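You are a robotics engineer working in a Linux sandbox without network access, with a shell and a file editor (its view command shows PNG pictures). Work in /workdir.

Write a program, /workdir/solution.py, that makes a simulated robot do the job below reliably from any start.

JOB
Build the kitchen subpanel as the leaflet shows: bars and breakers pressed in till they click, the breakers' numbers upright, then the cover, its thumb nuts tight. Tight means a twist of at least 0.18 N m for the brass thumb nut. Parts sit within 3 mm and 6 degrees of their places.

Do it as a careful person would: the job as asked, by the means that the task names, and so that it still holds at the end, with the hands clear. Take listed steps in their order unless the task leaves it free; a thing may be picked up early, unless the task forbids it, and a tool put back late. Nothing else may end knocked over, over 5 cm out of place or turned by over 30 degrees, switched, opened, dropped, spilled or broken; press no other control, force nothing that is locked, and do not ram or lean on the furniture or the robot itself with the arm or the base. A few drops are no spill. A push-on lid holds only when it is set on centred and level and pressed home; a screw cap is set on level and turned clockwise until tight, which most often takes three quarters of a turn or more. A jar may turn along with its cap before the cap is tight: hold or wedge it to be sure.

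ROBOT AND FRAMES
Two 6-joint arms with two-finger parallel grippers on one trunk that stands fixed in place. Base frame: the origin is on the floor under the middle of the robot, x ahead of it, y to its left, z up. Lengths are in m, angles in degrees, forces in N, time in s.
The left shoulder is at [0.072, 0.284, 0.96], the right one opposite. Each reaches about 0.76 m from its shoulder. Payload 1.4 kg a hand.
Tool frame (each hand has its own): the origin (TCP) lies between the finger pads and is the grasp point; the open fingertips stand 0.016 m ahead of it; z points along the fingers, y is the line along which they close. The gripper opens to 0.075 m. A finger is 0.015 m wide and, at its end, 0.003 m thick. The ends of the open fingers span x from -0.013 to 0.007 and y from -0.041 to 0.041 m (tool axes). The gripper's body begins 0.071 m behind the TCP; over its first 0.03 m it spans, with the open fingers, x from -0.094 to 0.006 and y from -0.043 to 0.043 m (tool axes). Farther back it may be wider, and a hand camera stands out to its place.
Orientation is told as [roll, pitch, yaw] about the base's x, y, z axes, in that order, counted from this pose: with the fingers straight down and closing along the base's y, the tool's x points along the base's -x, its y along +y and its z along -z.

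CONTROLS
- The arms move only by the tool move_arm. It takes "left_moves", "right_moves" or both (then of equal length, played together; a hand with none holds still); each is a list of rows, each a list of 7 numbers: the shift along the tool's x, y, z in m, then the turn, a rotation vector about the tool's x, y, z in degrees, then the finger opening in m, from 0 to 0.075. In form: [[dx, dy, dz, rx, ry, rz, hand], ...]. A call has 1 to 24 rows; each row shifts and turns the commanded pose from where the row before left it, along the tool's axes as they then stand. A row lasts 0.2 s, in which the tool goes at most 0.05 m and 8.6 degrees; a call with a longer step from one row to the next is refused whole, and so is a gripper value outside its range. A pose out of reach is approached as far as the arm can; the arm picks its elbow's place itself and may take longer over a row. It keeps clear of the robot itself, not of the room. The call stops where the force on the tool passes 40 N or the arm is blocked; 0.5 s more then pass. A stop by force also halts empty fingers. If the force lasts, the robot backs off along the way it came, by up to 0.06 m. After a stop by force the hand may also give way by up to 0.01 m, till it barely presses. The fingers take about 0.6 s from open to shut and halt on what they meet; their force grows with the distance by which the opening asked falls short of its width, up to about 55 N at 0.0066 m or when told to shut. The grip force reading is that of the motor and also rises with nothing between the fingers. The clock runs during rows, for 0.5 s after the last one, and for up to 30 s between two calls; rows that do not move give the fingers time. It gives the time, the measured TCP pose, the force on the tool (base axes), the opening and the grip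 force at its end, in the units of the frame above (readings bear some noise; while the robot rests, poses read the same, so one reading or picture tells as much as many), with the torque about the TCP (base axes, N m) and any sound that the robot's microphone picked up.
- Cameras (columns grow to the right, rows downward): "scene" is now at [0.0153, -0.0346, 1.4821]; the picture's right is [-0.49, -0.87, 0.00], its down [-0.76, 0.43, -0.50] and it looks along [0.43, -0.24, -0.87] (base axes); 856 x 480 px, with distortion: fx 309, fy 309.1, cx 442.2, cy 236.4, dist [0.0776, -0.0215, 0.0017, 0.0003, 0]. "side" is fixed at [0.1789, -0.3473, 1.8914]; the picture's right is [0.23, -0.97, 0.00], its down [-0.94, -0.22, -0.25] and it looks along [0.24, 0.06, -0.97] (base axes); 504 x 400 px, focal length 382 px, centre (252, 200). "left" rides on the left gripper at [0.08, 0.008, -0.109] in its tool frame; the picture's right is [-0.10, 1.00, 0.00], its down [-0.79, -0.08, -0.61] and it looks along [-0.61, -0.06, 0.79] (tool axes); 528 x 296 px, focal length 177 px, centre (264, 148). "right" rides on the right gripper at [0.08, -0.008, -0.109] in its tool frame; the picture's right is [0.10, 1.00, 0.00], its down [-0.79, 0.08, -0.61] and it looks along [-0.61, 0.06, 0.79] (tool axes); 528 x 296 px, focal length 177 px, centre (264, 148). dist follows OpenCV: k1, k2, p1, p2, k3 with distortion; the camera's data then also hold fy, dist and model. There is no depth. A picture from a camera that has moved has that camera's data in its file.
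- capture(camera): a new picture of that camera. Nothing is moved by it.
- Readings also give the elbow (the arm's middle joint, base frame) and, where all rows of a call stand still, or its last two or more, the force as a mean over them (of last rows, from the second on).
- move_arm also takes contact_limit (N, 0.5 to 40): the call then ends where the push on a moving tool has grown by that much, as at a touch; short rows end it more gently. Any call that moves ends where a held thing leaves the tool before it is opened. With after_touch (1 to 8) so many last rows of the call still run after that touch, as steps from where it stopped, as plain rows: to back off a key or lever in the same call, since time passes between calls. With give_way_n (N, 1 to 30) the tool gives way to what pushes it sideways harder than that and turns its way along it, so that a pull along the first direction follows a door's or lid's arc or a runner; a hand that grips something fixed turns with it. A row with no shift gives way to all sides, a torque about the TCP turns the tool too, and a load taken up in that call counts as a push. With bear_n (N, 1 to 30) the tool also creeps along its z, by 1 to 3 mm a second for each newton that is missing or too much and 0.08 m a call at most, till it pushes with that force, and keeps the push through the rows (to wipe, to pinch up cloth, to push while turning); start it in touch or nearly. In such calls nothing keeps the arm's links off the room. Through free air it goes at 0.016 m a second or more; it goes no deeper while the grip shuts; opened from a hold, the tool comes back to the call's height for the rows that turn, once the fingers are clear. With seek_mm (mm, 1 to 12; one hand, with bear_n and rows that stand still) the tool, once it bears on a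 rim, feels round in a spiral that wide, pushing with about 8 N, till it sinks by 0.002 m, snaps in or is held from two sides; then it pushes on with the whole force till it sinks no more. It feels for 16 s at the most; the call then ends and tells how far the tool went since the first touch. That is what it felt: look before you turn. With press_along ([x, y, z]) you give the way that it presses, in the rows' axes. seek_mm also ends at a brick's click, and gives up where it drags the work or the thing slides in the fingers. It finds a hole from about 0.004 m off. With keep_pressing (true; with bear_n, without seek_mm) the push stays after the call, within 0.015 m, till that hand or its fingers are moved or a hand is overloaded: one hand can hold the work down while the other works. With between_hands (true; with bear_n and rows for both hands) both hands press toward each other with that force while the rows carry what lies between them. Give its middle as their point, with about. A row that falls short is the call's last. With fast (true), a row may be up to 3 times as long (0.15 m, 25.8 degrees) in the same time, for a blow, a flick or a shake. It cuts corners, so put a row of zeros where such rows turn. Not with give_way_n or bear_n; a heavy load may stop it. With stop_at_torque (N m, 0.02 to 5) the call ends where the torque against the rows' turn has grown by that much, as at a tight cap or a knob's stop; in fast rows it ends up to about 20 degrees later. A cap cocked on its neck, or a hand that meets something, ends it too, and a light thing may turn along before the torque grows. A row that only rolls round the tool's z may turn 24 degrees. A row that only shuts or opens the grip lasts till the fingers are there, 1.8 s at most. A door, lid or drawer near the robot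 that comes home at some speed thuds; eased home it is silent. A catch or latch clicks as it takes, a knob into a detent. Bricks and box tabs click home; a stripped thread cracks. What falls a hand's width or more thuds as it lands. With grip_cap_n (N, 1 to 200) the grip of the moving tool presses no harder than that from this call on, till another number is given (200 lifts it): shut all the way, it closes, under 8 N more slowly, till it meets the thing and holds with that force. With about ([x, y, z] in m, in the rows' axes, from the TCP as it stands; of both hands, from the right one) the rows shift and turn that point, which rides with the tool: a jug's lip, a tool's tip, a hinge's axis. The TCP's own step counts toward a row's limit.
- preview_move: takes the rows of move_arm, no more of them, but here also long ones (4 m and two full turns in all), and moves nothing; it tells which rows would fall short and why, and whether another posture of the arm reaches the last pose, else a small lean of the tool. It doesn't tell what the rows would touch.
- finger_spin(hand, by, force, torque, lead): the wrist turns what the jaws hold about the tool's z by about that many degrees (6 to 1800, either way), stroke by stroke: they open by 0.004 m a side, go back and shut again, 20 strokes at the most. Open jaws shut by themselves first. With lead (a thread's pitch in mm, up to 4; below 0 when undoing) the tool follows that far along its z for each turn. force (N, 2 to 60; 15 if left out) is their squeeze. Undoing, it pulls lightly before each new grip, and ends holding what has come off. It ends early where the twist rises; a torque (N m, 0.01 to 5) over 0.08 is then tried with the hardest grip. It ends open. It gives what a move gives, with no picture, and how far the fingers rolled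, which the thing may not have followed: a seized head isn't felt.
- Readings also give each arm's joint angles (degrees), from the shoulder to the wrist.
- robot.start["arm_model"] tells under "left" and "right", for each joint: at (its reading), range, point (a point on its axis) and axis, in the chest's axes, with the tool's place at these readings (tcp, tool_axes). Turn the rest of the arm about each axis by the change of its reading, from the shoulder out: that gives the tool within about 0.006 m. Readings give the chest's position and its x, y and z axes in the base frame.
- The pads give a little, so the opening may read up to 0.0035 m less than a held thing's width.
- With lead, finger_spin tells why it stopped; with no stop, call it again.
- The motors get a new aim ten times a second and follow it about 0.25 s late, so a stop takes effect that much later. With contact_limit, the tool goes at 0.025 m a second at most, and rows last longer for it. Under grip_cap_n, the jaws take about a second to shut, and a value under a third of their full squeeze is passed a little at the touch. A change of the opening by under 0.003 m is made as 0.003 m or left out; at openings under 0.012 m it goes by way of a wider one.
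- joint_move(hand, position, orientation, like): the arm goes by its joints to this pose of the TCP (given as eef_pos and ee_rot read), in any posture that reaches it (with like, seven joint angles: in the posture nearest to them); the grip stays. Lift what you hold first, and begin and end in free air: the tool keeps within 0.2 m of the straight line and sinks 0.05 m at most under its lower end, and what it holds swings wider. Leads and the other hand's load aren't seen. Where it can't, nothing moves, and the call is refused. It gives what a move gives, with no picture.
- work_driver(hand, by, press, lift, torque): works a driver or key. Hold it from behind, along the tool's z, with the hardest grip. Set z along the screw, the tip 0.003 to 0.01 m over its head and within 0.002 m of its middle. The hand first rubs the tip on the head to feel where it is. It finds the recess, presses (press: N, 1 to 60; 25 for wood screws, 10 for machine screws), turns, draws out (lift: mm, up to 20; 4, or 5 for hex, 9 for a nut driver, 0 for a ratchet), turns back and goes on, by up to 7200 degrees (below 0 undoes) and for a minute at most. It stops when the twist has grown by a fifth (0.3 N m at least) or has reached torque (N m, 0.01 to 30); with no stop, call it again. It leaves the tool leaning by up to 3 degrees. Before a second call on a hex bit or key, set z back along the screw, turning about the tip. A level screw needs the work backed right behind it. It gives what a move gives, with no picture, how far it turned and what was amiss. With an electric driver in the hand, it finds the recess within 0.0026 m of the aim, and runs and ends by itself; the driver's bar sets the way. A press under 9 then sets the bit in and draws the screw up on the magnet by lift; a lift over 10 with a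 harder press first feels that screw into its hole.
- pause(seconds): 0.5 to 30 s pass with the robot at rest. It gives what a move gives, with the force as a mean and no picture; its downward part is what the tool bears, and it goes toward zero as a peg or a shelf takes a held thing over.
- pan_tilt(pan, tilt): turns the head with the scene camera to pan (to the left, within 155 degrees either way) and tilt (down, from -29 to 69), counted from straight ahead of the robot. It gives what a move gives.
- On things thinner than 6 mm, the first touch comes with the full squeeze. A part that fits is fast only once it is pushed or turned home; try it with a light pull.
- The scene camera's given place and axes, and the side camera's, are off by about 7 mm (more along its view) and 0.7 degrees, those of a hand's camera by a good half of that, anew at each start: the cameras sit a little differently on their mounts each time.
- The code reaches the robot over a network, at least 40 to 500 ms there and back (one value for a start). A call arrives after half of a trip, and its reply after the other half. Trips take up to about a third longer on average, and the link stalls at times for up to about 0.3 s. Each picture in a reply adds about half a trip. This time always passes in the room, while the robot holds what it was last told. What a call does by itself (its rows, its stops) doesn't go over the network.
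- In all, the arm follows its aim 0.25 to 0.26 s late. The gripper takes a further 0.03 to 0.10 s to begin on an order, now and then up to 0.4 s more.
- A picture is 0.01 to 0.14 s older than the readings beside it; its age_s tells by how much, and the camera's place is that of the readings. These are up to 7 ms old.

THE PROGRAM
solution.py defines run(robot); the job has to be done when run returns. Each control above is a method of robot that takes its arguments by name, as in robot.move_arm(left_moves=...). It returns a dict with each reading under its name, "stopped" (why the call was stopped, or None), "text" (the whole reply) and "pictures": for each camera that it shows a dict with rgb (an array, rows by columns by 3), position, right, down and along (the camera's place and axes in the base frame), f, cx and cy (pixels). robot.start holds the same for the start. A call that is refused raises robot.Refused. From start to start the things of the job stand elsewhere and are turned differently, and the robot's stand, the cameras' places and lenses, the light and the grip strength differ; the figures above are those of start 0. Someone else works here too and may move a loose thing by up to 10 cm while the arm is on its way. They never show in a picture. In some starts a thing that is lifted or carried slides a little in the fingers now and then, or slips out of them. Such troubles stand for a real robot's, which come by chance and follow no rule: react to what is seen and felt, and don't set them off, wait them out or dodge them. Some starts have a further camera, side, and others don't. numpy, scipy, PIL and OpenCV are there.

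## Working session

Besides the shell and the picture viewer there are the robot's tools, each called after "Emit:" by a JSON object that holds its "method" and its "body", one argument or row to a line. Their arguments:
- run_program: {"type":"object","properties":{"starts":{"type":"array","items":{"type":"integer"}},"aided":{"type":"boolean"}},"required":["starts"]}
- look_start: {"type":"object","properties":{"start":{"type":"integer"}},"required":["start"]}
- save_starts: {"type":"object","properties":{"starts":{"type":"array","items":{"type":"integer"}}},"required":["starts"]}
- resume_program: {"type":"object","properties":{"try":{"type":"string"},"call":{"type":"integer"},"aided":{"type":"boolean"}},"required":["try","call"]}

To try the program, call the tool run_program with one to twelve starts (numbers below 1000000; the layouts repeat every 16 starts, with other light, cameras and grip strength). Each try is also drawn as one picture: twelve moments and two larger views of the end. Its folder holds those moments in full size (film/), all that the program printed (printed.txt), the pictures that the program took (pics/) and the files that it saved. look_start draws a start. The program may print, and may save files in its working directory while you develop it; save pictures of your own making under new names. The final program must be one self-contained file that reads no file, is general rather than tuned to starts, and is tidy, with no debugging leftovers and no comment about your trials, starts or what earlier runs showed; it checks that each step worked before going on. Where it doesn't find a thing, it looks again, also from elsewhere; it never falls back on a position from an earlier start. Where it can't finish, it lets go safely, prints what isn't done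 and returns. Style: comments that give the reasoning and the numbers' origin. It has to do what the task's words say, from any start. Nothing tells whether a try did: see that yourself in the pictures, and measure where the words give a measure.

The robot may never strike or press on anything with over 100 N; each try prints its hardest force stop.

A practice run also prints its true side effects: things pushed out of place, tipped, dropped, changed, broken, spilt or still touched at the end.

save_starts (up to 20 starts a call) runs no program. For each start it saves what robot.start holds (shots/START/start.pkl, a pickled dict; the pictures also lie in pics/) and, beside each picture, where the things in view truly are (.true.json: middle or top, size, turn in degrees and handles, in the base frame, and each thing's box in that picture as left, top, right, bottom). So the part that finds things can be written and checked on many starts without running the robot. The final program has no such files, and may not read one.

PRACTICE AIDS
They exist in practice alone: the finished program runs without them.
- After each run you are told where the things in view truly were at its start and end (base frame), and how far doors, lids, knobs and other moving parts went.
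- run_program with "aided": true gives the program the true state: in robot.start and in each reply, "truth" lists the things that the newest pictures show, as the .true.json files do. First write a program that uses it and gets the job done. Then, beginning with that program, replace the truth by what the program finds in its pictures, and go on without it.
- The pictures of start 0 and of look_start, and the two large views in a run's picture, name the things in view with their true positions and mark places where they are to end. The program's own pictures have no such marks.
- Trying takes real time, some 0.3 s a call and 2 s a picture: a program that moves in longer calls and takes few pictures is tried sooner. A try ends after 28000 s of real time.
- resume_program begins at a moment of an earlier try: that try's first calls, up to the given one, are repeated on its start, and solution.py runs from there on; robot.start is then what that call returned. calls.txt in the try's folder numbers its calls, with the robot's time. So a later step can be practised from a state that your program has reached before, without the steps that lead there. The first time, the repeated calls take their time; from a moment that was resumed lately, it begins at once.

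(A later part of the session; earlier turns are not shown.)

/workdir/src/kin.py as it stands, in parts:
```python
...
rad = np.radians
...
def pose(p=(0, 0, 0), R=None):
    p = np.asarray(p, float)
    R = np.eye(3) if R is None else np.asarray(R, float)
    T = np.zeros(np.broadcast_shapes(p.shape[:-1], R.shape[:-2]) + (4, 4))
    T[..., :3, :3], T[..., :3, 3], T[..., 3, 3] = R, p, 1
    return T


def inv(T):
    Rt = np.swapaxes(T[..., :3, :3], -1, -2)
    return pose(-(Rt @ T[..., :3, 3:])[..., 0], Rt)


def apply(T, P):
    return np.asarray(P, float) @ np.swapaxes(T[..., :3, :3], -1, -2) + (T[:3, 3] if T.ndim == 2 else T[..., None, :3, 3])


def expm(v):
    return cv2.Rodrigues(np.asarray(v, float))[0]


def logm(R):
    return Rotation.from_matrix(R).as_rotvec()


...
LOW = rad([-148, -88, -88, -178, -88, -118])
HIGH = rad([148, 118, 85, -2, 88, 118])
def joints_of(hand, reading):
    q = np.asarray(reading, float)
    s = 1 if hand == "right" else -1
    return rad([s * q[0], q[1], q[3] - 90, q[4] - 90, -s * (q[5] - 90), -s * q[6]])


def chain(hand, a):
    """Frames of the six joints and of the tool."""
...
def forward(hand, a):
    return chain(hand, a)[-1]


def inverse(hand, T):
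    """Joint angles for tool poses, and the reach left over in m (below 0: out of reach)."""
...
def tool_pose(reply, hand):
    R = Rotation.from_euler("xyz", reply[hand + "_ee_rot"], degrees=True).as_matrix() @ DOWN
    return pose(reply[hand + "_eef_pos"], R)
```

```bash
cd /workdir; ls -R runs/003_start15 | head -50; cut -c1-400 runs/003_start15/printed.txt | head -120; head -5 runs/003_start15/calls.txt
```

```text
runs/003_start15:
calls.txt
film
film.png
pics
printed.txt
solution.py
test.txt

runs/003_start15/film:
00_0s.png
01_6s.png
02_6s.png
03_11s.png
04_17s.png
05_23s.png
06_23s.png
07_28s.png
08_29s.png
09_31s.png
10_31s.png
11_31s.png

runs/003_start15/pics:
000_left.json
000_left.png
000_right.json
000_right.png
000_scene.json
000_scene.png
000_side.json
000_side.png
033_right.json
033_right.png
035_scene.json
035_scene.png
038_scene.json
038_scene.png
/workdir/runs/003_start15 ['.link', 'solution.py', 'printed.txt', 'pics'] 3.13.15 (main, Aug  5 2026, 12:25:43) [GCC 15.3.0]
['Refused', '_answer', '_n', 'start']
['src', 'shots', 'solution.py', 't_kin.py', 'v', 'up.py', 'pics', 'start0', 'runs']
0.6534450054168701 dict_keys(['stopped', 'text', 't', 'left_eef_pos', 'left_ee_rot', 'left_ft_force', 'left_mean force', 'left_torque', 'left_gripper_width', 'left_gripper_force', 'left_joint angles', 'left_elbow', 'right_eef_pos', 'right_ee_rot', 'right_ft_force', 'right_mean force', 'right_torque', 'right_gripper_width', 'right_gripper_force', 'right_joint angles', 'right_elbow', "right joints a
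left_eef_pos: [0.2666, 0.0528, 0.9802]
left_ee_rot: [-0.6, 0.1, -0.2]
left_ft_force: [-0.5, 0.8, 0.0]
left_mean force: [0.09, -0.1, 0.34]
left_torque: [0.0, -0.02, 0.0]
left_gripper_width: 0.075
left_gripper_force: 0.1
left_joint angles: [44.3, 17.3, 0.0, 84.5, 77.8, 89.5, 44.2]
left_elbow: [0.1312, 0.231, 1.212]
right_eef_pos: [0.3156, -0.2363, 0.9795]
right_ee_rot: [0.3, 0.0, 0.0]
right_ft_force: [-0.5, 0.3, 0.2]
right_mean force: [0.07, -0.22, 0.11]
right_torque: [0.01, 0.02, 0.01]
right_gripper_width: 0.075
right_gripper_force: 0.1
right_joint angles: [11.8, 7.3, 0.0, 96.9, 75.7, 89.7, 11.9]
right_elbow: [0.1131, -0.289, 1.2218]
right joints allow a turn about the tool's z of: [110.0, -140.0]
chest position: [0.0001, -0.0001, 0.96]
chest axes: [[1.0, 0.0, 0.0], [0.0, 1.0, 0.0], [0.0, 0.0, 1.0]]
head pan, tilt: [-3.9, 58.3] []
1.9 [0.3156, -0.2363, 0.9795] [0.3, 0.0, 0.0]
2.9 [0.3156, -0.2363, 0.9795] [0.3, 0.0, 0.0]
3.9 [0.3156, -0.2363, 0.9795] [0.3, 0.0, 0.0]
4.9 [0.3541, -0.2353, 0.9805] [0.3, -0.2, -0.2] [-4.6, -0.1, -2.2]
5.8 [0.3949, -0.2347, 0.9807] [0.3, -0.3, -0.2] [-6.6, -0.7, -3.4]
6.8 [0.4352, -0.2345, 0.9822] [0.3, -0.3, -0.2] [-9.0, -1.0, -4.1]
7.8 [0.4356, -0.2345, 0.9822] [0.3, -0.4, -0.2]
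8.8 [0.4357, -0.2346, 0.9822] [0.3, -0.5, -0.2]
9.8 [0.4357, -0.2346, 0.9822] [0.3, -0.5, -0.2]
10.8 [0.436, -0.2347, 0.9821] [0.3, -0.5, -0.2] [-2.2, -0.1, 0.3]
11.8 [0.4358, -0.2346, 0.9793] [0.3, -0.3, -0.2] [0.5, 0.4, 1.6]
12.8 [0.4356, -0.2348, 0.9753] [0.3, -0.2, -0.2] [1.1, -0.1, 1.2]
13.9 [0.435, -0.2349, 0.9723] [0.2, 0.0, -0.2] [4.5, 0.8, 2.2]
14.8 [0.4358, -0.2349, 0.971] [0.3, -0.1, -0.2] [1.8, 0.8, 1.7]
15.8 [0.4356, -0.2347, 0.9686] [0.2, 0.0, -0.2] [1.7, 0.8, 2.2]
16.9 [0.4356, -0.2348, 0.9686] [0.2, 0.1, -0.3] [-0.1, -0.3, -0.4]
17.9 [0.4353, -0.235, 0.97] [0.2, 0.1, -0.3] [0.2, 1.0, 0.4]
18.9 [0.4353, -0.2348, 0.972] [0.2, 0.0, -0.3] [-6.2, -1.0, -2.9]
19.8 [0.4349, -0.2351, 0.9736] [0.2, 0.1, -0.3] [-2.6, 0.0, -2.0]
20.8 [0.4353, -0.2353, 0.9766] [0.3, -0.2, -0.3] [-3.3, 0.2, -1.1]
21.8 [0.4352, -0.2352, 0.9795] [0.3, -0.2, -0.3] [-7.2, -1.0, -3.3]
22.8 [0.4352, -0.2341, 0.9801] [0.3, -0.3, -0.2] [-3.6, -0.7, -2.0]
23.8 [0.4349, -0.2331, 0.9803] [0.3, -0.3, 0.0] [-3.4, -0.8, -1.1]
24.8 [0.4352, -0.2326, 0.9804] [0.3, -0.3, 0.0] [-4.5, -1.1, -1.8]
25.8 [0.4349, -0.2302, 0.9807] [0.3, -0.4, 0.0] [-3.3, -1.8, -1.1]
26.8 [0.4355, -0.2284, 0.9818] [0.4, -0.5, 0.0] [-5.0, -1.3, -2.2]
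27.8 [0.4357, -0.2264, 0.982] [0.4, -0.5, 0.1] [-4.7, -1.5, -1.4]
0.48047566413879395 taken dict_keys(['stopped', 'text', 'taken', 'truth', 'pictures'])
0.9551370143890381
{'stopped': None, 'text': 'right hand would fall short: row 1 (row 1: joint 4 at its end (1 is at the shoulder); short by 0.395 m and 0.0 degrees; no clear posture reaches the last pose from here)', 'right hand would fall short': 'row 1 (row 1: joint 4 at its end (1 is at the shoulder); short by 0.395 m and 0.0 degrees; no clear posture reaches the last pose from here)', 'truth': [{'name': 'grey s
t: 30.5
left_eef_pos: [0.2667, 0.0528, 0.9802]
left_ee_rot: [-0.6, 0.1, -0.2]
left_ft_force: [-0.8, -0.1, -0.8]
left_torque: [0.0, -0.01, -0.02]
left_gripper_width: 0.075
left_gripper_force: 0.1
left_joint angles: [44.3, 17.3, 0.0, 84.5, 77.8, 89.5, 44.2]
left_elbow: [0.1312, 0.231, 1.212]
right_eef_pos: [0.4358, -0.2263, 0.9821]
right_ee_rot: [0.4, -0.5, 0.1]
right_ft_force: [-5.0, -1.0, -1.7]
right_torque: [0.02, -0.02, 0.01]
right_gripper_width: 0.075
right_gripper_force: 0.0
right_joint angles: [9.9, 36.3, 0.0, 56.0, 87.1, 89.7, 9.8]
right_elbow: [0.2341, -0.27, 1.1731]
chest position: [0.0001, -0.0001, 0.96]
chest axes: [[1.0, 0.0, 0.0], [0.0, 1.0, 0.0], [0.0, 0.0, 1.0]]
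head pan, tilt: [0.0, 35.1] []
[{'name': 'grey subpanel cover', 'centre': [0.582, 0.294, 0.74], 'size': [0.3, 0.2, 0.02], 'yaw': 8.0, 'tilt': 0, 'foot_top_z': [0.73, 0.75]}, {'name': 'red breaker', 'centre': [0.704, -0.425, 0.742], 'size': [0.025, 0.076, 0.069], 'yaw': 110.0, 'tilt': 90, 'foot_top_z': [0.73, 0.755]}, {'name': 'blue breaker', 'centre': [0.48, -0.352, 0.742], 'size': [0.025, 0.076, 0.069], 'yaw': -61.0, 'tilt': 9
1 0.9 s move_arm
2 1.9 s move_arm
3 2.9 s move_arm
4 3.9 s move_arm
5 4.9 s move_arm
```

View /workdir/runs/003_start15/film.png

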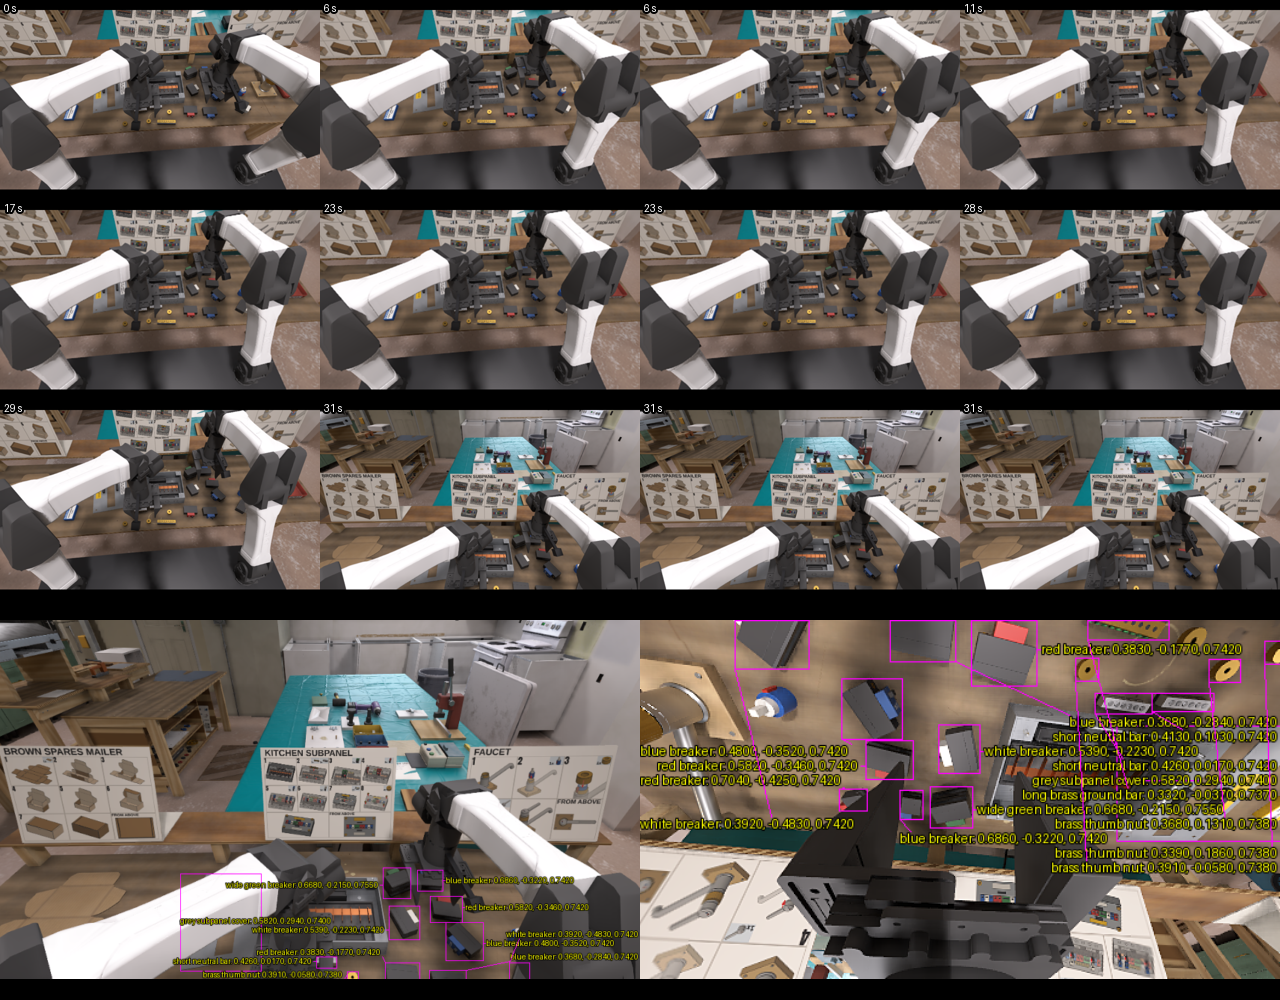

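```bash
cd /workdir && cat > src/explore.py <<'E'
import sys, pickle
sys.path.insert(0,'/workdir/src')
from kin import *
np.set_printoptions(precision=4,suppress=True,linewidth=160)
def mount(h):
    s=1 if h=='right' else -1
    R=np.array([[0.0975*s,-0.787,-0.6093],[0.9952,0.077*s,0.0597*s],[0,-0.612,0.7908]])
    u,_,v=np.linalg.svd(R)
    return pose((0.08,-0.008*s,-0.109),u@v)
HULL=np.array([[x,y,z] for x in(-0.013,0.007) for y in(-.041,.041) for z in (0.016,)]+[[x,y,z] for x in(-.094,.006) for y in(-.05,.05) for z in(-.071,-.1)]+[[.1,y,z] for y in(-.03,.03) for z in (-.09,-.13)])
class Bot:
    def __init__(s,robot):
        s.r=robot;s.last=robot.start;s.log=[];s.w={'left':s.last['left_gripper_width'],'right':s.last['right_gripper_width']}
        s.w={h:min(.075,w) for h,w in s.w.items()}
    def T(s,h): return tool_pose(s.last,h)
    def q(s,h): return joints_of(h,s.last[h+'_joint angles'])
    def path(s,h,Ts,**kw):
        rows=[];P=s.T(h)
        for T in Ts:
            D=inv(P)@T;P=T
            rows.append(list(D[:3,3])+list(np.degrees(logm(D[:3,:3])))+[s.w[h]])
        for i in range(0,len(rows),24):
            s.last=s.r.move_arm(**{h+'_moves':[[float(x) for x in r] for r in rows[i:i+24]]},**kw)
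            if s.last['stopped']: print('stopped',s.last['stopped']);break
        return s.last
    def line(s,h,T,v=0.03,w=7,**kw):
        P=s.T(h);d=T[:3,3]-P[:3,3];r=logm(P[:3,:3].T@T[:3,:3])
        n=int(max(np.linalg.norm(d)/v,np.degrees(np.linalg.norm(r))/w))+1
        return s.path(h,[pose(P[:3,3]+d*k/n,P[:3,:3]@expm(r*k/n)) for k in range(1,n+1)],**kw)
    def joints(s,h,a):
        a0=inverse(h,s.T(h))[0]
        for n in range(1,200):
            Ts=forward(h,a0+np.linspace(0,1,n+1)[:,None]*(a-a0));D=inv(Ts[:-1])@Ts[1:]
            if np.linalg.norm(D[:,:3,3],axis=1).max()<.045 and np.linalg.norm(logm(D[:,:3,:3]),axis=1).max()<rad(8): break
        return s.path(h,Ts[1:])
    def go(s,h,T,zmin=.86):
        a=inverse(h,T)[0];a0=s.q(h)
        Ts=forward(h,a0+np.linspace(0,1,20)[:,None]*(a-a0))
        low=apply(Ts,HULL)[...,2].min(1)
        if low.min()<min(low[0],low[-1])-.005 or (low.min()<zmin and np.linalg.norm(Ts[0,:3,3]-Ts[-1,:3,3])>.06):
            def up(a):
                a=a.copy()
                while apply(forward(h,a),HULL)[:,2].min()<zmin+.04: a[1]-=.02;a[3]=min(a[3]+.02,HIGH[3])
                return a
            s.joints(h,up(a0));s.joints(h,up(a))
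        return s.joints(h,a)
    def grip(s,h,w,**kw):
        s.w[h]=w
        s.last=s.r.move_arm(**{h+'_moves':[[0,0,0,0,0,0,w]]},**kw);return s.last
    def shot(s,cam,tag=''):
        r=s.r.capture(camera=cam);p=r['pictures'][cam]
        s.log.append(dict(cam=cam,tag=tag,pic=p,last={k:v for k,v in s.last.items() if k!='pictures'},truth=r.get('truth')))
        pickle.dump(s.log,open('log.pkl','wb'));return p
    def park(s,h):
        s.go(h,forward(h,rad([65 if h=='left' else -65,-10,10,-5,0,0])))
def view(h,target,eye,zmin,rng=np.random.default_rng(0),px=(264,80),xmax=.78):
    """tool pose whose camera is near eye and sees target near px"""
    best=None
    eye=np.array(eye,float)+rng.normal(0,1,(30000,3))*rng.uniform(0,.05,(30000,1));d=np.array(target)-eye;d/=np.linalg.norm(d,axis=1)[:,None]
    u=rng.normal(0,1,d.shape);u-=d*(u*d).sum(1)[:,None];u/=np.linalg.norm(u,axis=1)[:,None]
    F=np.stack([u,np.cross(d,u),d],-1)
    c=np.array([(px[0]-264)/177,(px[1]-148)/177,1]);c/=np.linalg.norm(c);x=np.array([1.,0,0]);x-=c*(c@x);x/=np.linalg.norm(x)
    T=pose(eye,F@np.c_[x,np.cross(c,x),c].T)@inv(mount(h))
    a,m=inverse(h,T);H=apply(T,HULL)
    ok=(m>.01)&(a>LOW+.05).all(1)&(a<HIGH-.05).all(1)&(H[...,2].min(1)>zmin)&(H[...,0].max(1)<xmax)&(chain(h,a)[3][:,2,3]>zmin+.05)
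    if not ok.any(): return None
    e0=eye.mean(0)
    cost=np.linalg.norm(eye-e0,axis=1)+.01*np.abs(a[:,5])+.01*np.abs(a[:,4])+1e3*~ok
    return T[cost.argmin()]
E
cat > solution.py <<'E'
import sys
sys.path.insert(0,'/workdir/src')
from explore import *
def run(robot):
    b=Bot(robot)
    b.park('left');b.park('right')
    robot.pan_tilt(pan=-15,tilt=52);b.shot('scene','all')
    h='right'
    def v(t,e,z,tag,**k):
        T=view(h,t,e,z,**k)
        if T is None: print('no',tag);return
        b.go(h,T);b.shot(h,tag);print(tag,(T@mount(h))[:3,3])
    c=np.array([.555,-.195,.76])
    for i,e in enumerate([(0,0,.22),(-.12,0,.18),(-.05,-.15,.16),(-.1,.12,.16),(-.02,0,.14)]):
        v(c,c+e,.815,'box%d'%i)
    for i,(dx,dy) in enumerate([(-.06,-.1),(.05,-.1),(-.06,.08),(.05,0),(-.06,0)]):
        t=c+(dx,dy,0);v(t,t+(-.04,-.02,.12),.815,'boxpart%d'%i)
    t=np.array([.447,-.464,.77])
    for i,e in enumerate([(0,0,.13),(-.1,0,.08),(0,-.1,.08),(0,.1,.08),(.08,0,.09)]):
        v(t,t+e,.81,'blue%d'%i)
    t=np.array([.338,-.259,.745])
    for i,e in enumerate([(0,0,.13),(-.1,0,.08),(.08,0,.1)]):
        v(t,t+e,.81,'red%d'%i)
    t=np.array([.38,-.13,.74])
    for i,e in enumerate([(0,0,.13),(-.09,0,.08),(0,-.09,.09)]):
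        v(t,t+e,.81,'bar%d'%i)
    b.park(h)
E
```

```text
(no output)
```

Emit:
{"method": "run_program", "body": {
  "starts": [0]
}}

```text
start 0: the program ran to its end; ended at 119 s after 78 calls; force stops 0; side effects: none; picture: runs/004_start0/film.png
truly, at the start (base frame, m): grey subpanel cover middle [0.526, 0.125, 0.74], turned 6.0 degrees; red breaker middle [0.5, -0.372, 0.764], turned 105.0 degrees; blue breaker middle [0.447, -0.464, 0.764], turned -73.0 degrees; white breaker middle [0.373, -0.651, 0.742], turned -12.0 degrees; wide green breaker middle [0.569, -0.47, 0.755], turned 85.0 degrees; red breaker middle [0.338, -0.259, 0.742], turned 161.0 degrees; red breaker middle [0.46, -0.553, 0.764], turned -22.0 degrees; blue breaker middle [0.377, -0.571, 0.764], turned -86.0 degrees; white breaker middle [0.697, -0.538, 0.742], turned -59.0 degrees; blue breaker middle [0.58, -0.593, 0.742], turned 129.0 degrees; short neutral bar middle [0.549, -0.029, 0.737], turned 3.0 degrees; short neutral bar middle [0.423, -0.206, 0.742], turned -86.0 degrees; long brass ground bar middle [0.358, -0.111, 0.737], turned -171.0 degrees; brass thumb nut middle [0.416, -0.062, 0.738], turned -89.0 degrees; brass thumb nut middle [0.362, -0.027, 0.738], turned 17.0 degrees; brass thumb nut middle [0.693, -0.303, 0.738], turned -153.0 degrees
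truly, at the end (base frame, m): grey subpanel cover middle [0.526, 0.125, 0.74], turned 6.0 degrees; red breaker middle [0.5, -0.372, 0.764], turned 105.0 degrees; blue breaker middle [0.447, -0.464, 0.764], turned -73.0 degrees; white breaker middle [0.373, -0.651, 0.742], turned -12.0 degrees; wide green breaker middle [0.569, -0.47, 0.755], turned 85.0 degrees; red breaker middle [0.338, -0.259, 0.742], turned 161.0 degrees; red breaker middle [0.46, -0.553, 0.764], turned -22.0 degrees; blue breaker middle [0.377, -0.571, 0.764], turned -86.0 degrees; white breaker middle [0.697, -0.538, 0.742], turned -59.0 degrees; blue breaker middle [0.58, -0.593, 0.742], turned 129.0 degrees; short neutral bar middle [0.549, -0.029, 0.737], turned 3.0 degrees; short neutral bar middle [0.423, -0.206, 0.742], turned -86.0 degrees; long brass ground bar middle [0.358, -0.111, 0.737], turned -171.0 degrees; brass thumb nut middle [0.416, -0.062, 0.738], turned -89.0 degrees; brass thumb nut middle [0.362, -0.027, 0.738], turned 17.0 degrees; brass thumb nut middle [0.693, -0.303, 0.738], turned -153.0 degrees
box0 [ 0.5553 -0.1955  0.9801]
box1 [ 0.4348 -0.1951  0.94  ]
box2 [ 0.5052 -0.345   0.9199]
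box3 [ 0.455 -0.075  0.92 ]
box4 [ 0.5023 -0.1676  0.9506]
boxpart0 [ 0.4263 -0.3203  0.9354]
boxpart1 [ 0.5388 -0.352   0.9361]
boxpart2 [ 0.4188 -0.158   0.9287]
boxpart3 [ 0.5355 -0.2593  0.9392]
boxpart4 [ 0.4385 -0.2134  0.9394]
blue0 [ 0.4072 -0.4599  0.9476]
blue1 [ 0.3263 -0.4591  0.8831]
blue2 [ 0.4444 -0.5806  0.8864]
blue3 [ 0.4384 -0.3372  0.8778]
blue4 [ 0.5329 -0.401   0.9128]
red0 [ 0.3164 -0.2388  0.9536]
red1 [ 0.1962 -0.2336  0.8902]
red2 [ 0.4458 -0.2655  0.9404]
bar0 [ 0.3596 -0.144   0.9522]
bar1 [ 0.2791 -0.1415  0.9192]
bar2 [ 0.3732 -0.266   0.8987]
```

```bash
cd /workdir; cat > mont.py <<'E'
import sys,pickle,cv2,numpy as np
# mont.py run out scale cols prefix...
def mont(ims,cols):
    h=max(i.shape[0] for i in ims);w=max(i.shape[1] for i in ims)
    W=np.zeros((h*((len(ims)+cols-1)//cols),w*cols,3),np.uint8)
    for k,i in enumerate(ims): W[k//cols*h:k//cols*h+i.shape[0],k%cols*w:k%cols*w+i.shape[1]]=i
    return W
if __name__=='__main__':
    L=pickle.load(open(sys.argv[1]+'/log.pkl','rb'));s=float(sys.argv[3]);ims=[]
    for k,e in enumerate(L):
        if any(e['tag'].startswith(p) or p==str(k) for p in sys.argv[5:]):
            im=cv2.resize(e['pic']['rgb'][...,::-1],None,fx=s,fy=s,interpolation=cv2.INTER_CUBIC)
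            cv2.putText(im,'%d %s'%(k,e['tag']),(5,im.shape[0]-8),0,.6,(0,255,255),2);ims.append(im)
    cv2.imwrite(sys.argv[2],mont(ims,int(sys.argv[4])))
E
python3 mont.py runs/004_start0 v/a.png 1.6 2 box0 box1 box2 box3 box4 boxpart0; python3 mont.py runs/004_start0 v/b.png 2 1 all
```

```text
(no output)
```

View /workdir/v/a.png

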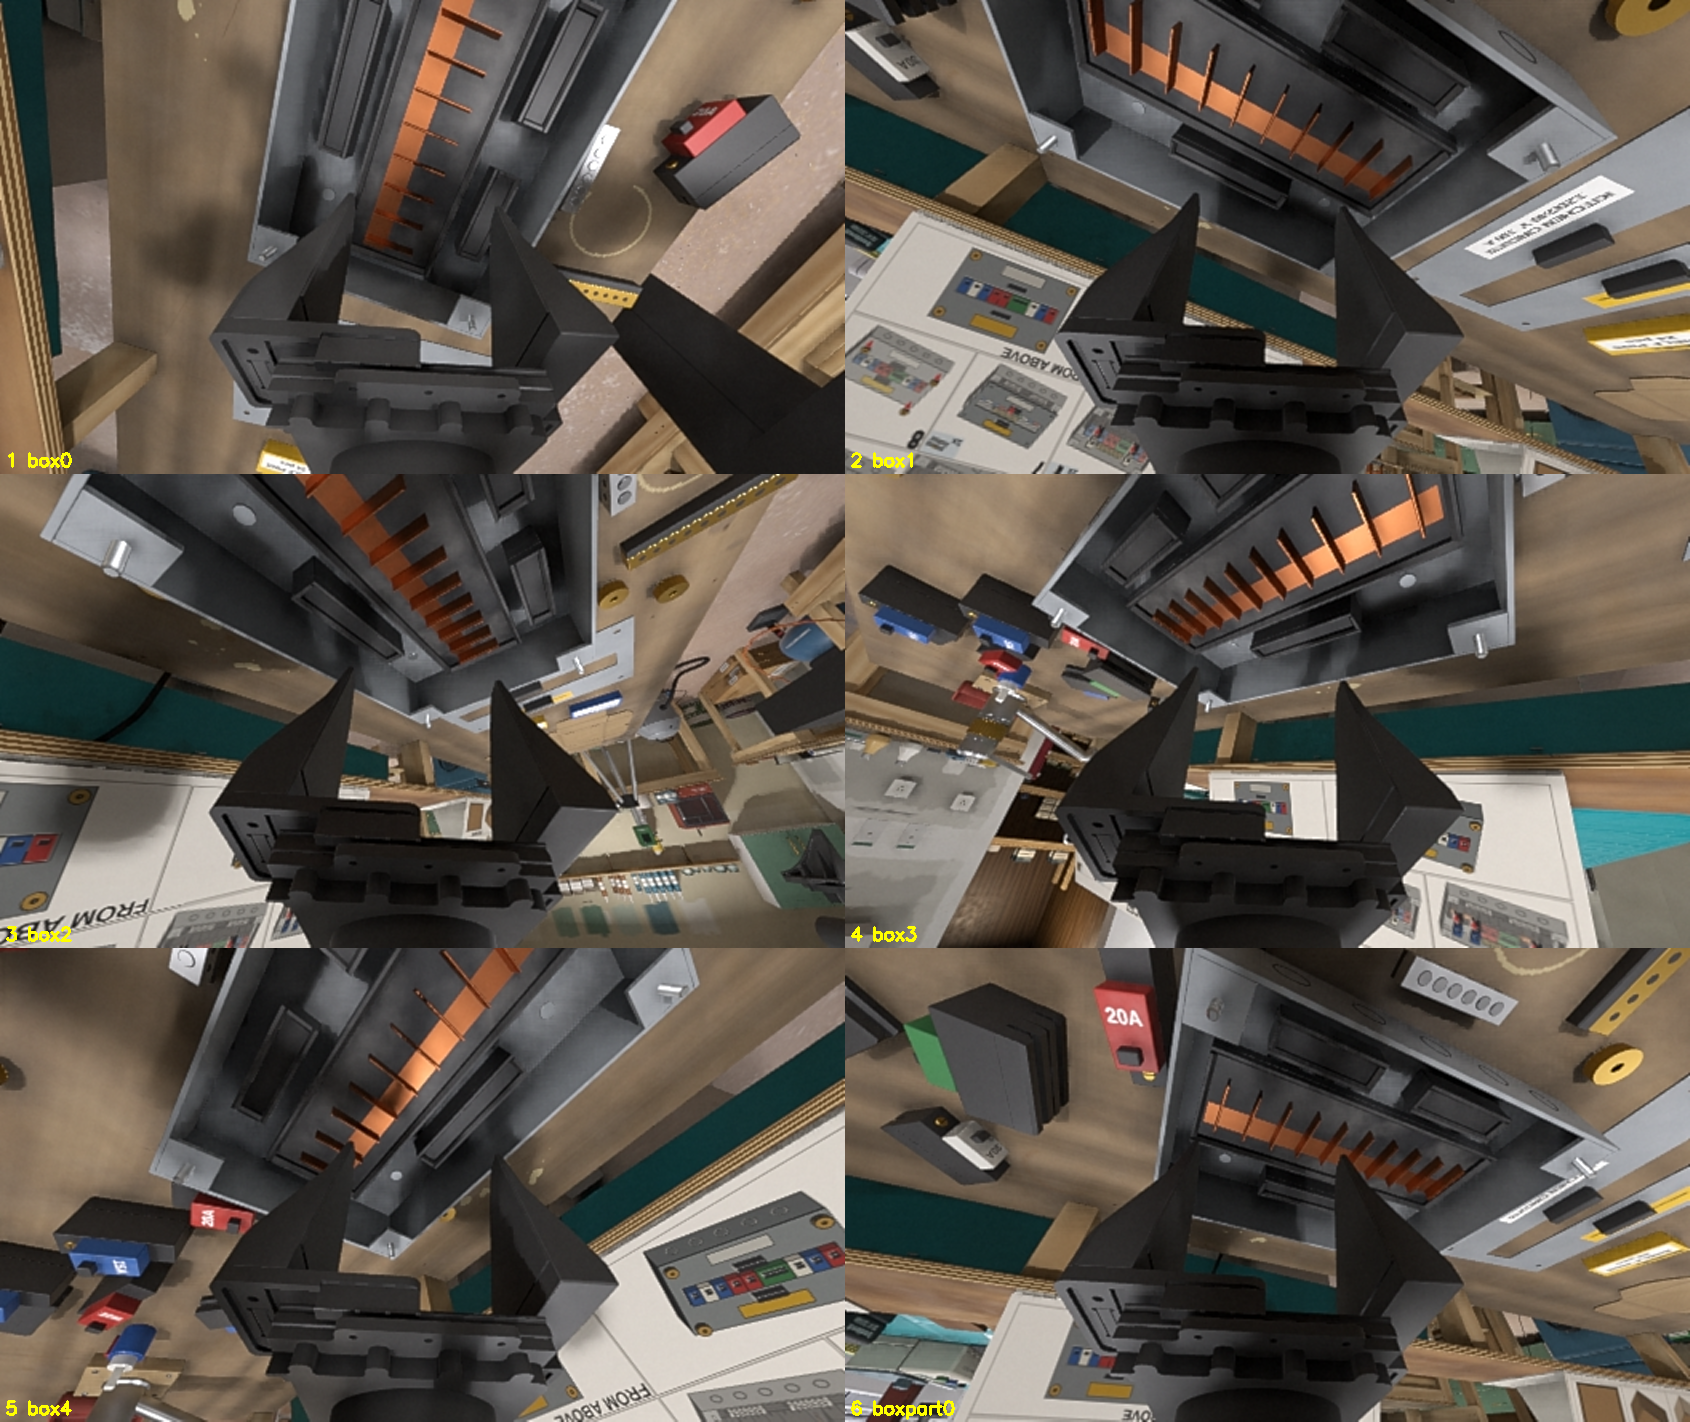

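View /workdir/v/b.png

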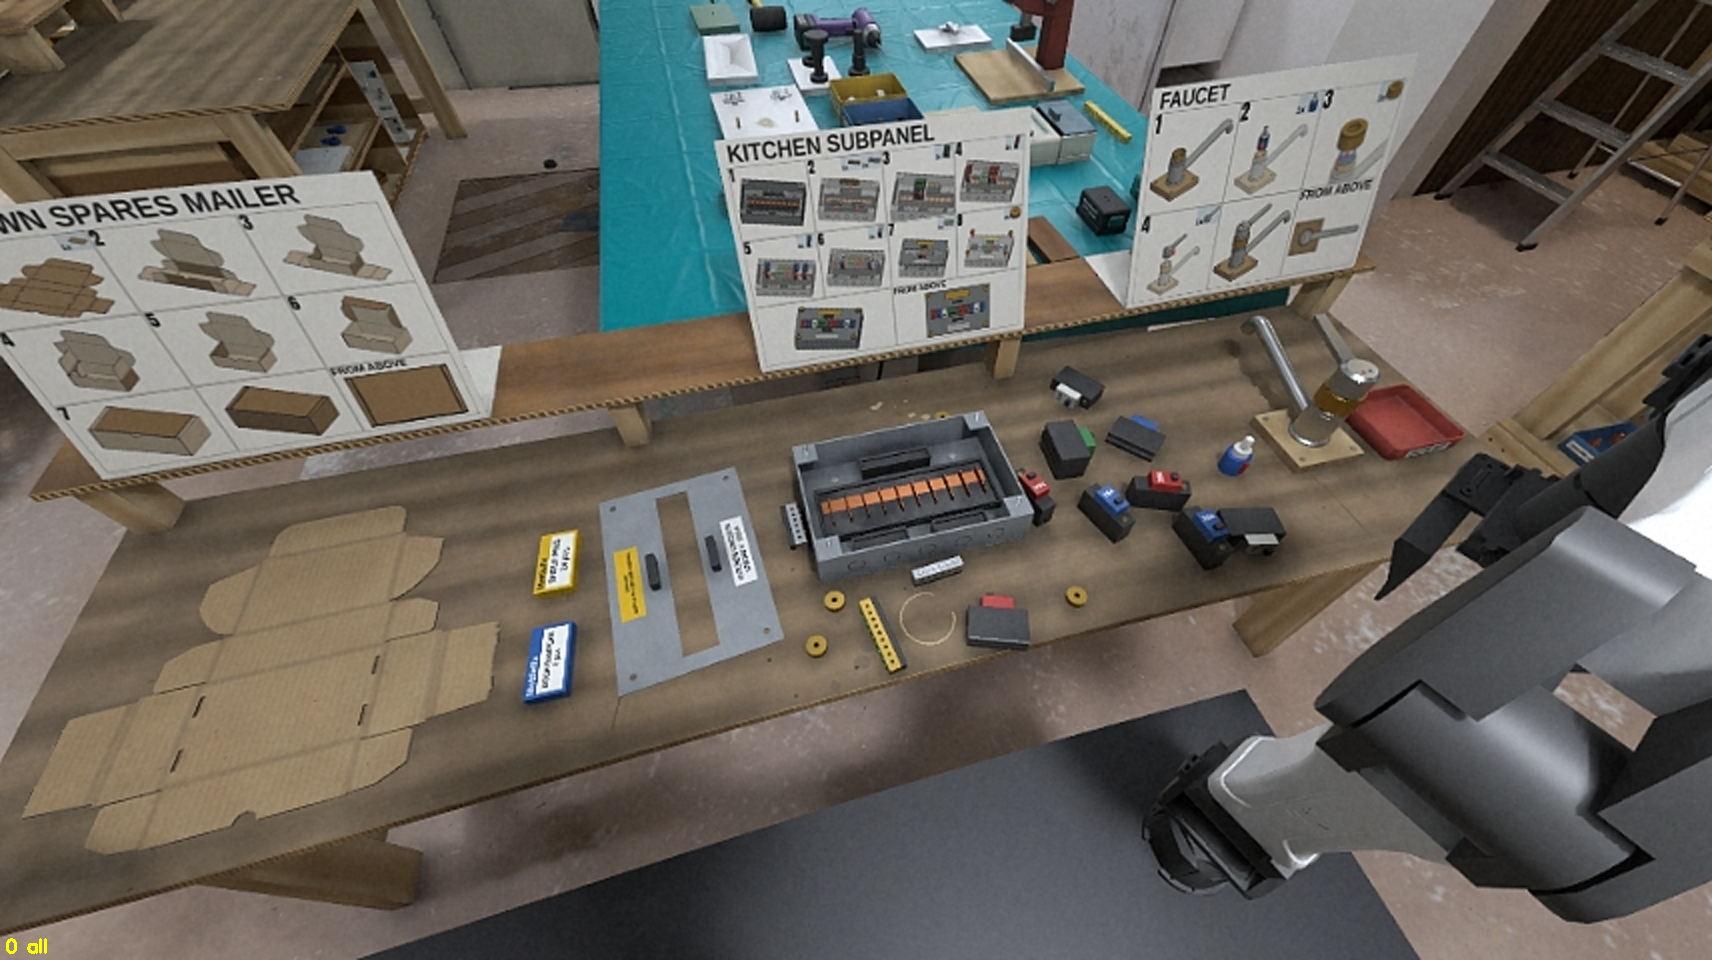

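```bash
cd /workdir; python3 - <<'E'
import pickle,cv2
from mont import mont
L=pickle.load(open('runs/004_start0/log.pkl','rb'))
ims=[]
for k,e in enumerate(L):
    if e['tag'][:3] in('blu','red','bar'):
        im=cv2.resize(e['pic']['rgb'][0:150,170:360,::-1],None,fx=2.4,fy=2.4,interpolation=cv2.INTER_CUBIC)
        im=(255*(im/255.)**.7).astype('uint8')
        cv2.putText(im,'%d %s'%(k,e['tag']),(5,im.shape[0]-8),0,.6,(0,255,255),2);ims.append(im)
cv2.imwrite('v/a.png',mont(ims,4))
E
```

```text
(no output)
```

View /workdir/v/a.png

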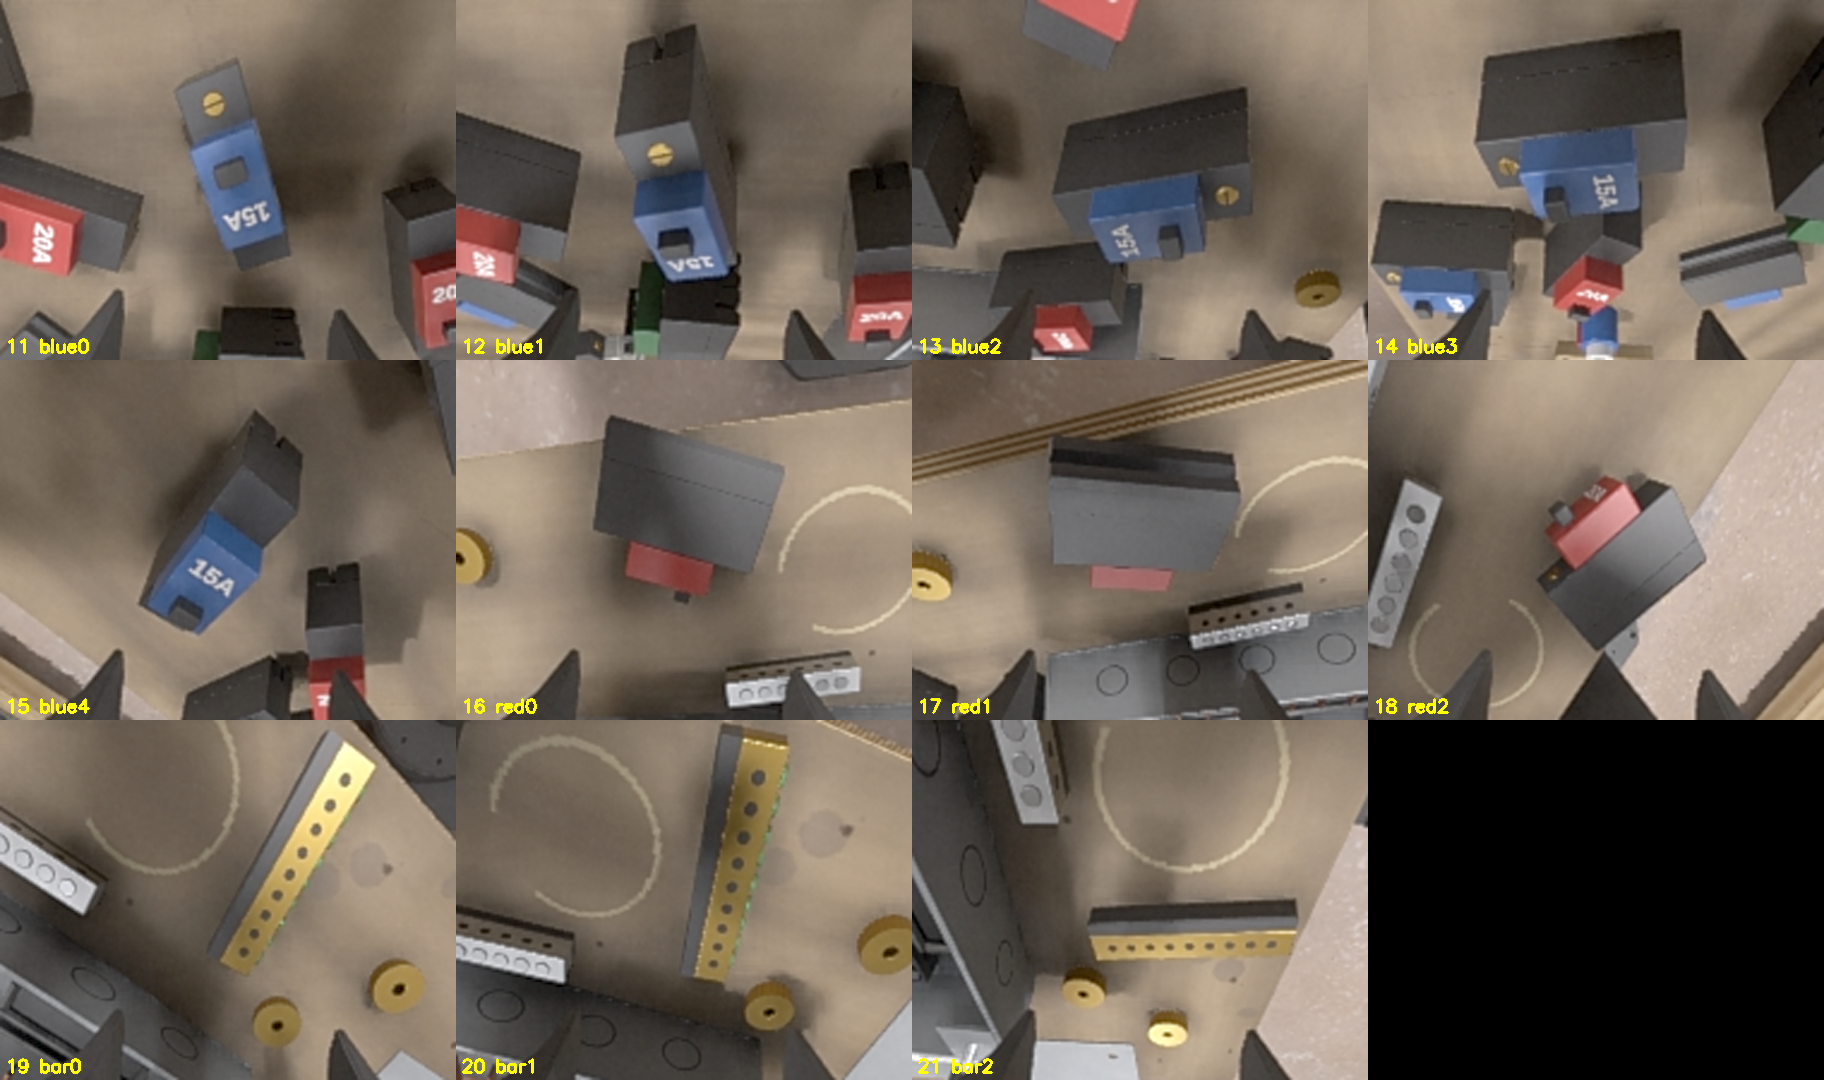

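```bash
cd /workdir; cat > src/cam.py <<'E'
from kin import *


class Camera:
    """A picture with its lens and its pose T (camera to base)."""

    def __init__(self, picture):
        self.rgb = picture["rgb"]
        u, _, v = np.linalg.svd(np.c_[picture["right"], picture["down"], picture["along"]])
        self.T = pose(picture["position"], u @ v)
        self.f = np.array([picture["f"], picture.get("fy", picture["f"])], float)
        self.c = np.array([picture["cx"], picture["cy"]], float) - 0.5
        self.dist = np.array(picture.get("dist", np.zeros(5)), float)
        self.h, self.w = self.rgb.shape[:2]

    def pixels(self, Q):
        """Pixels of points given in the camera's own frame."""
        z = np.maximum(Q[..., 2], 1e-3)
        x, y = Q[..., 0] / z, Q[..., 1] / z
        if self.dist.any():
            k1, k2, p1, p2, k3 = self.dist
            r2 = np.minimum(x * x + y * y, 3.5)
            g = 1 + r2 * (k1 + r2 * (k2 + r2 * k3))
            x, y = x * g + 2 * p1 * x * y + p2 * (r2 + 2 * x * x), y * g + 2 * p2 * x * y + p1 * (r2 + 2 * y * y)
        return np.stack([x, y], -1) * self.f + self.c

    def project(self, P):
        return self.pixels(apply(inv(self.T), P))

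    def rays(self, uv):
        """Directions in the base frame through pixels."""
        uv = np.asarray(uv, float)
        xy = (uv - self.c) / self.f
        if self.dist.any():
            xy = cv2.undistortPoints(xy.reshape(-1, 1, 2), np.eye(3), self.dist).reshape(uv.shape)
        return np.concatenate([xy, np.ones(uv.shape[:-1] + (1,))], -1) @ self.T[:3, :3].T

    def on_plane(self, uv, z):
        d = self.rays(uv)
        return self.T[:3, 3] + d * ((z - self.T[2, 3]) / np.minimum(d[..., 2], -1e-3))[..., None]
E
cat > t1.py <<'E'
import sys,pickle
sys.path.insert(0,'src')
from cam import *
np.set_printoptions(precision=4,suppress=True)
d=pickle.load(open('shots/0/start.pkl','rb'))
A,B=Camera(d['pictures']['scene']),Camera(d['pictures']['side'])
def tri(*obs):
    M=np.zeros((3,3));b=np.zeros(3)
    for c,uv in obs:
        r=c.rays(uv);r/=np.linalg.norm(r);N=np.eye(3)-np.outer(r,r);M+=N;b+=N@c.T[:3,3]
    return np.linalg.solve(M,b)
print(tri((A,(220+880/4,405/4)),(B,(60+1076/4,452/4))))
print(B.on_plane((60+528/4,342/4),.85))
L=pickle.load(open('runs/004_start0/log.pkl','rb'));C=Camera(L[0]['pic'])
print(tri((C,(1028/2,109/2)),(B,(60+1197/4,63/4))))
print(tri((C,(762/2,371/2)),(B,(60+528/4,342/4))))
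print(tri((C,(1022/2,330/2)),(B,(60+1076/4,452/4))))
print('post',C.on_plane((1004/2,378/2),.73),C.on_plane((640/2,445/2),.73))
print('front',C.on_plane((1200/2,600/2),.73),C.on_plane((400/2,790/2),.73),C.on_plane((1500/2,500/2),.73))
print('back',C.on_plane((1200/2,325/2),.73),C.on_plane((400/2,472/2),.73))
print('faucet',C.on_plane((1310/2,440/2),.74),'glue',C.on_plane((1232/2,470/2),.73))
print('box',tri((C,(1034/2,515/2)),(B,(60+853/4,831/4))),tri((C,(983/2,411/2)),(B,(60+907/4,584/4))),tri((C,(793/2,445/2)),(B,(60+529/4,506/4))),tri((C,(818/2,562/2)),(B,(60+461/4,744/4))))
E
python3 t1.py
```

```text
[ 0.7616 -0.452   0.838 ]
[ 0.7501 -0.0285  0.85  ]
[ 0.8742 -0.4511  1.1161]
[ 0.7538 -0.0256  0.8452]
[ 0.7672 -0.4555  0.8233]
post [ 0.755  -0.4359  0.73  ] [0.7611 0.1875 0.73  ]
front [ 0.2909 -0.5243  0.73  ] [0.3224 0.4419 0.73  ] [ 0.3287 -1.02    0.73  ]
back [ 0.7911 -0.8393  0.73  ] [0.7971 0.5305 0.73  ]
faucet [ 0.4885 -0.8331  0.74  ] glue [ 0.4721 -0.6937  0.73  ]
box [ 0.4511 -0.3521  0.7665] [ 0.6533 -0.3513  0.7733] [ 0.6462 -0.0471  0.7881] [ 0.4505 -0.0445  0.7718]
```

```bash
cd /workdir; cat > solution.py <<'E'
import sys
sys.path.insert(0,'/workdir/src')
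from explore import *
def run(robot):
    b=Bot(robot)
    b.park('left');b.park('right')
    robot.pan_tilt(pan=0,tilt=42);b.shot('scene','all')
    h='right'
    def v(t,e,z,tag,**k):
        T=view(h,t,e,z,**k)
        if T is None: print('no',tag);return
        b.go(h,T);b.shot(h,tag);print(tag,(T@mount(h))[:3,3])
    off=np.array([0,0,0]) if abs(robot.start['head pan, tilt'][0]+29.5)<3 else np.array([.0,.2,0])
    n=np.array([-.918,0,.396])
    for i,(y,s) in enumerate([(-.13,.75),(-.35,.75),(-.35,.45),(-.13,.45),(-.35,.13)]):
        t=np.array([.755+.119*s,y,.84+.276*s])+off
        v(t,t+n*.17,.86,'leaf%d'%i,xmax=t[0]-.03)
    b.go(h,forward(h,rad([0,-10,10,-5,0,0])))
E
```

```text
(no output)
```

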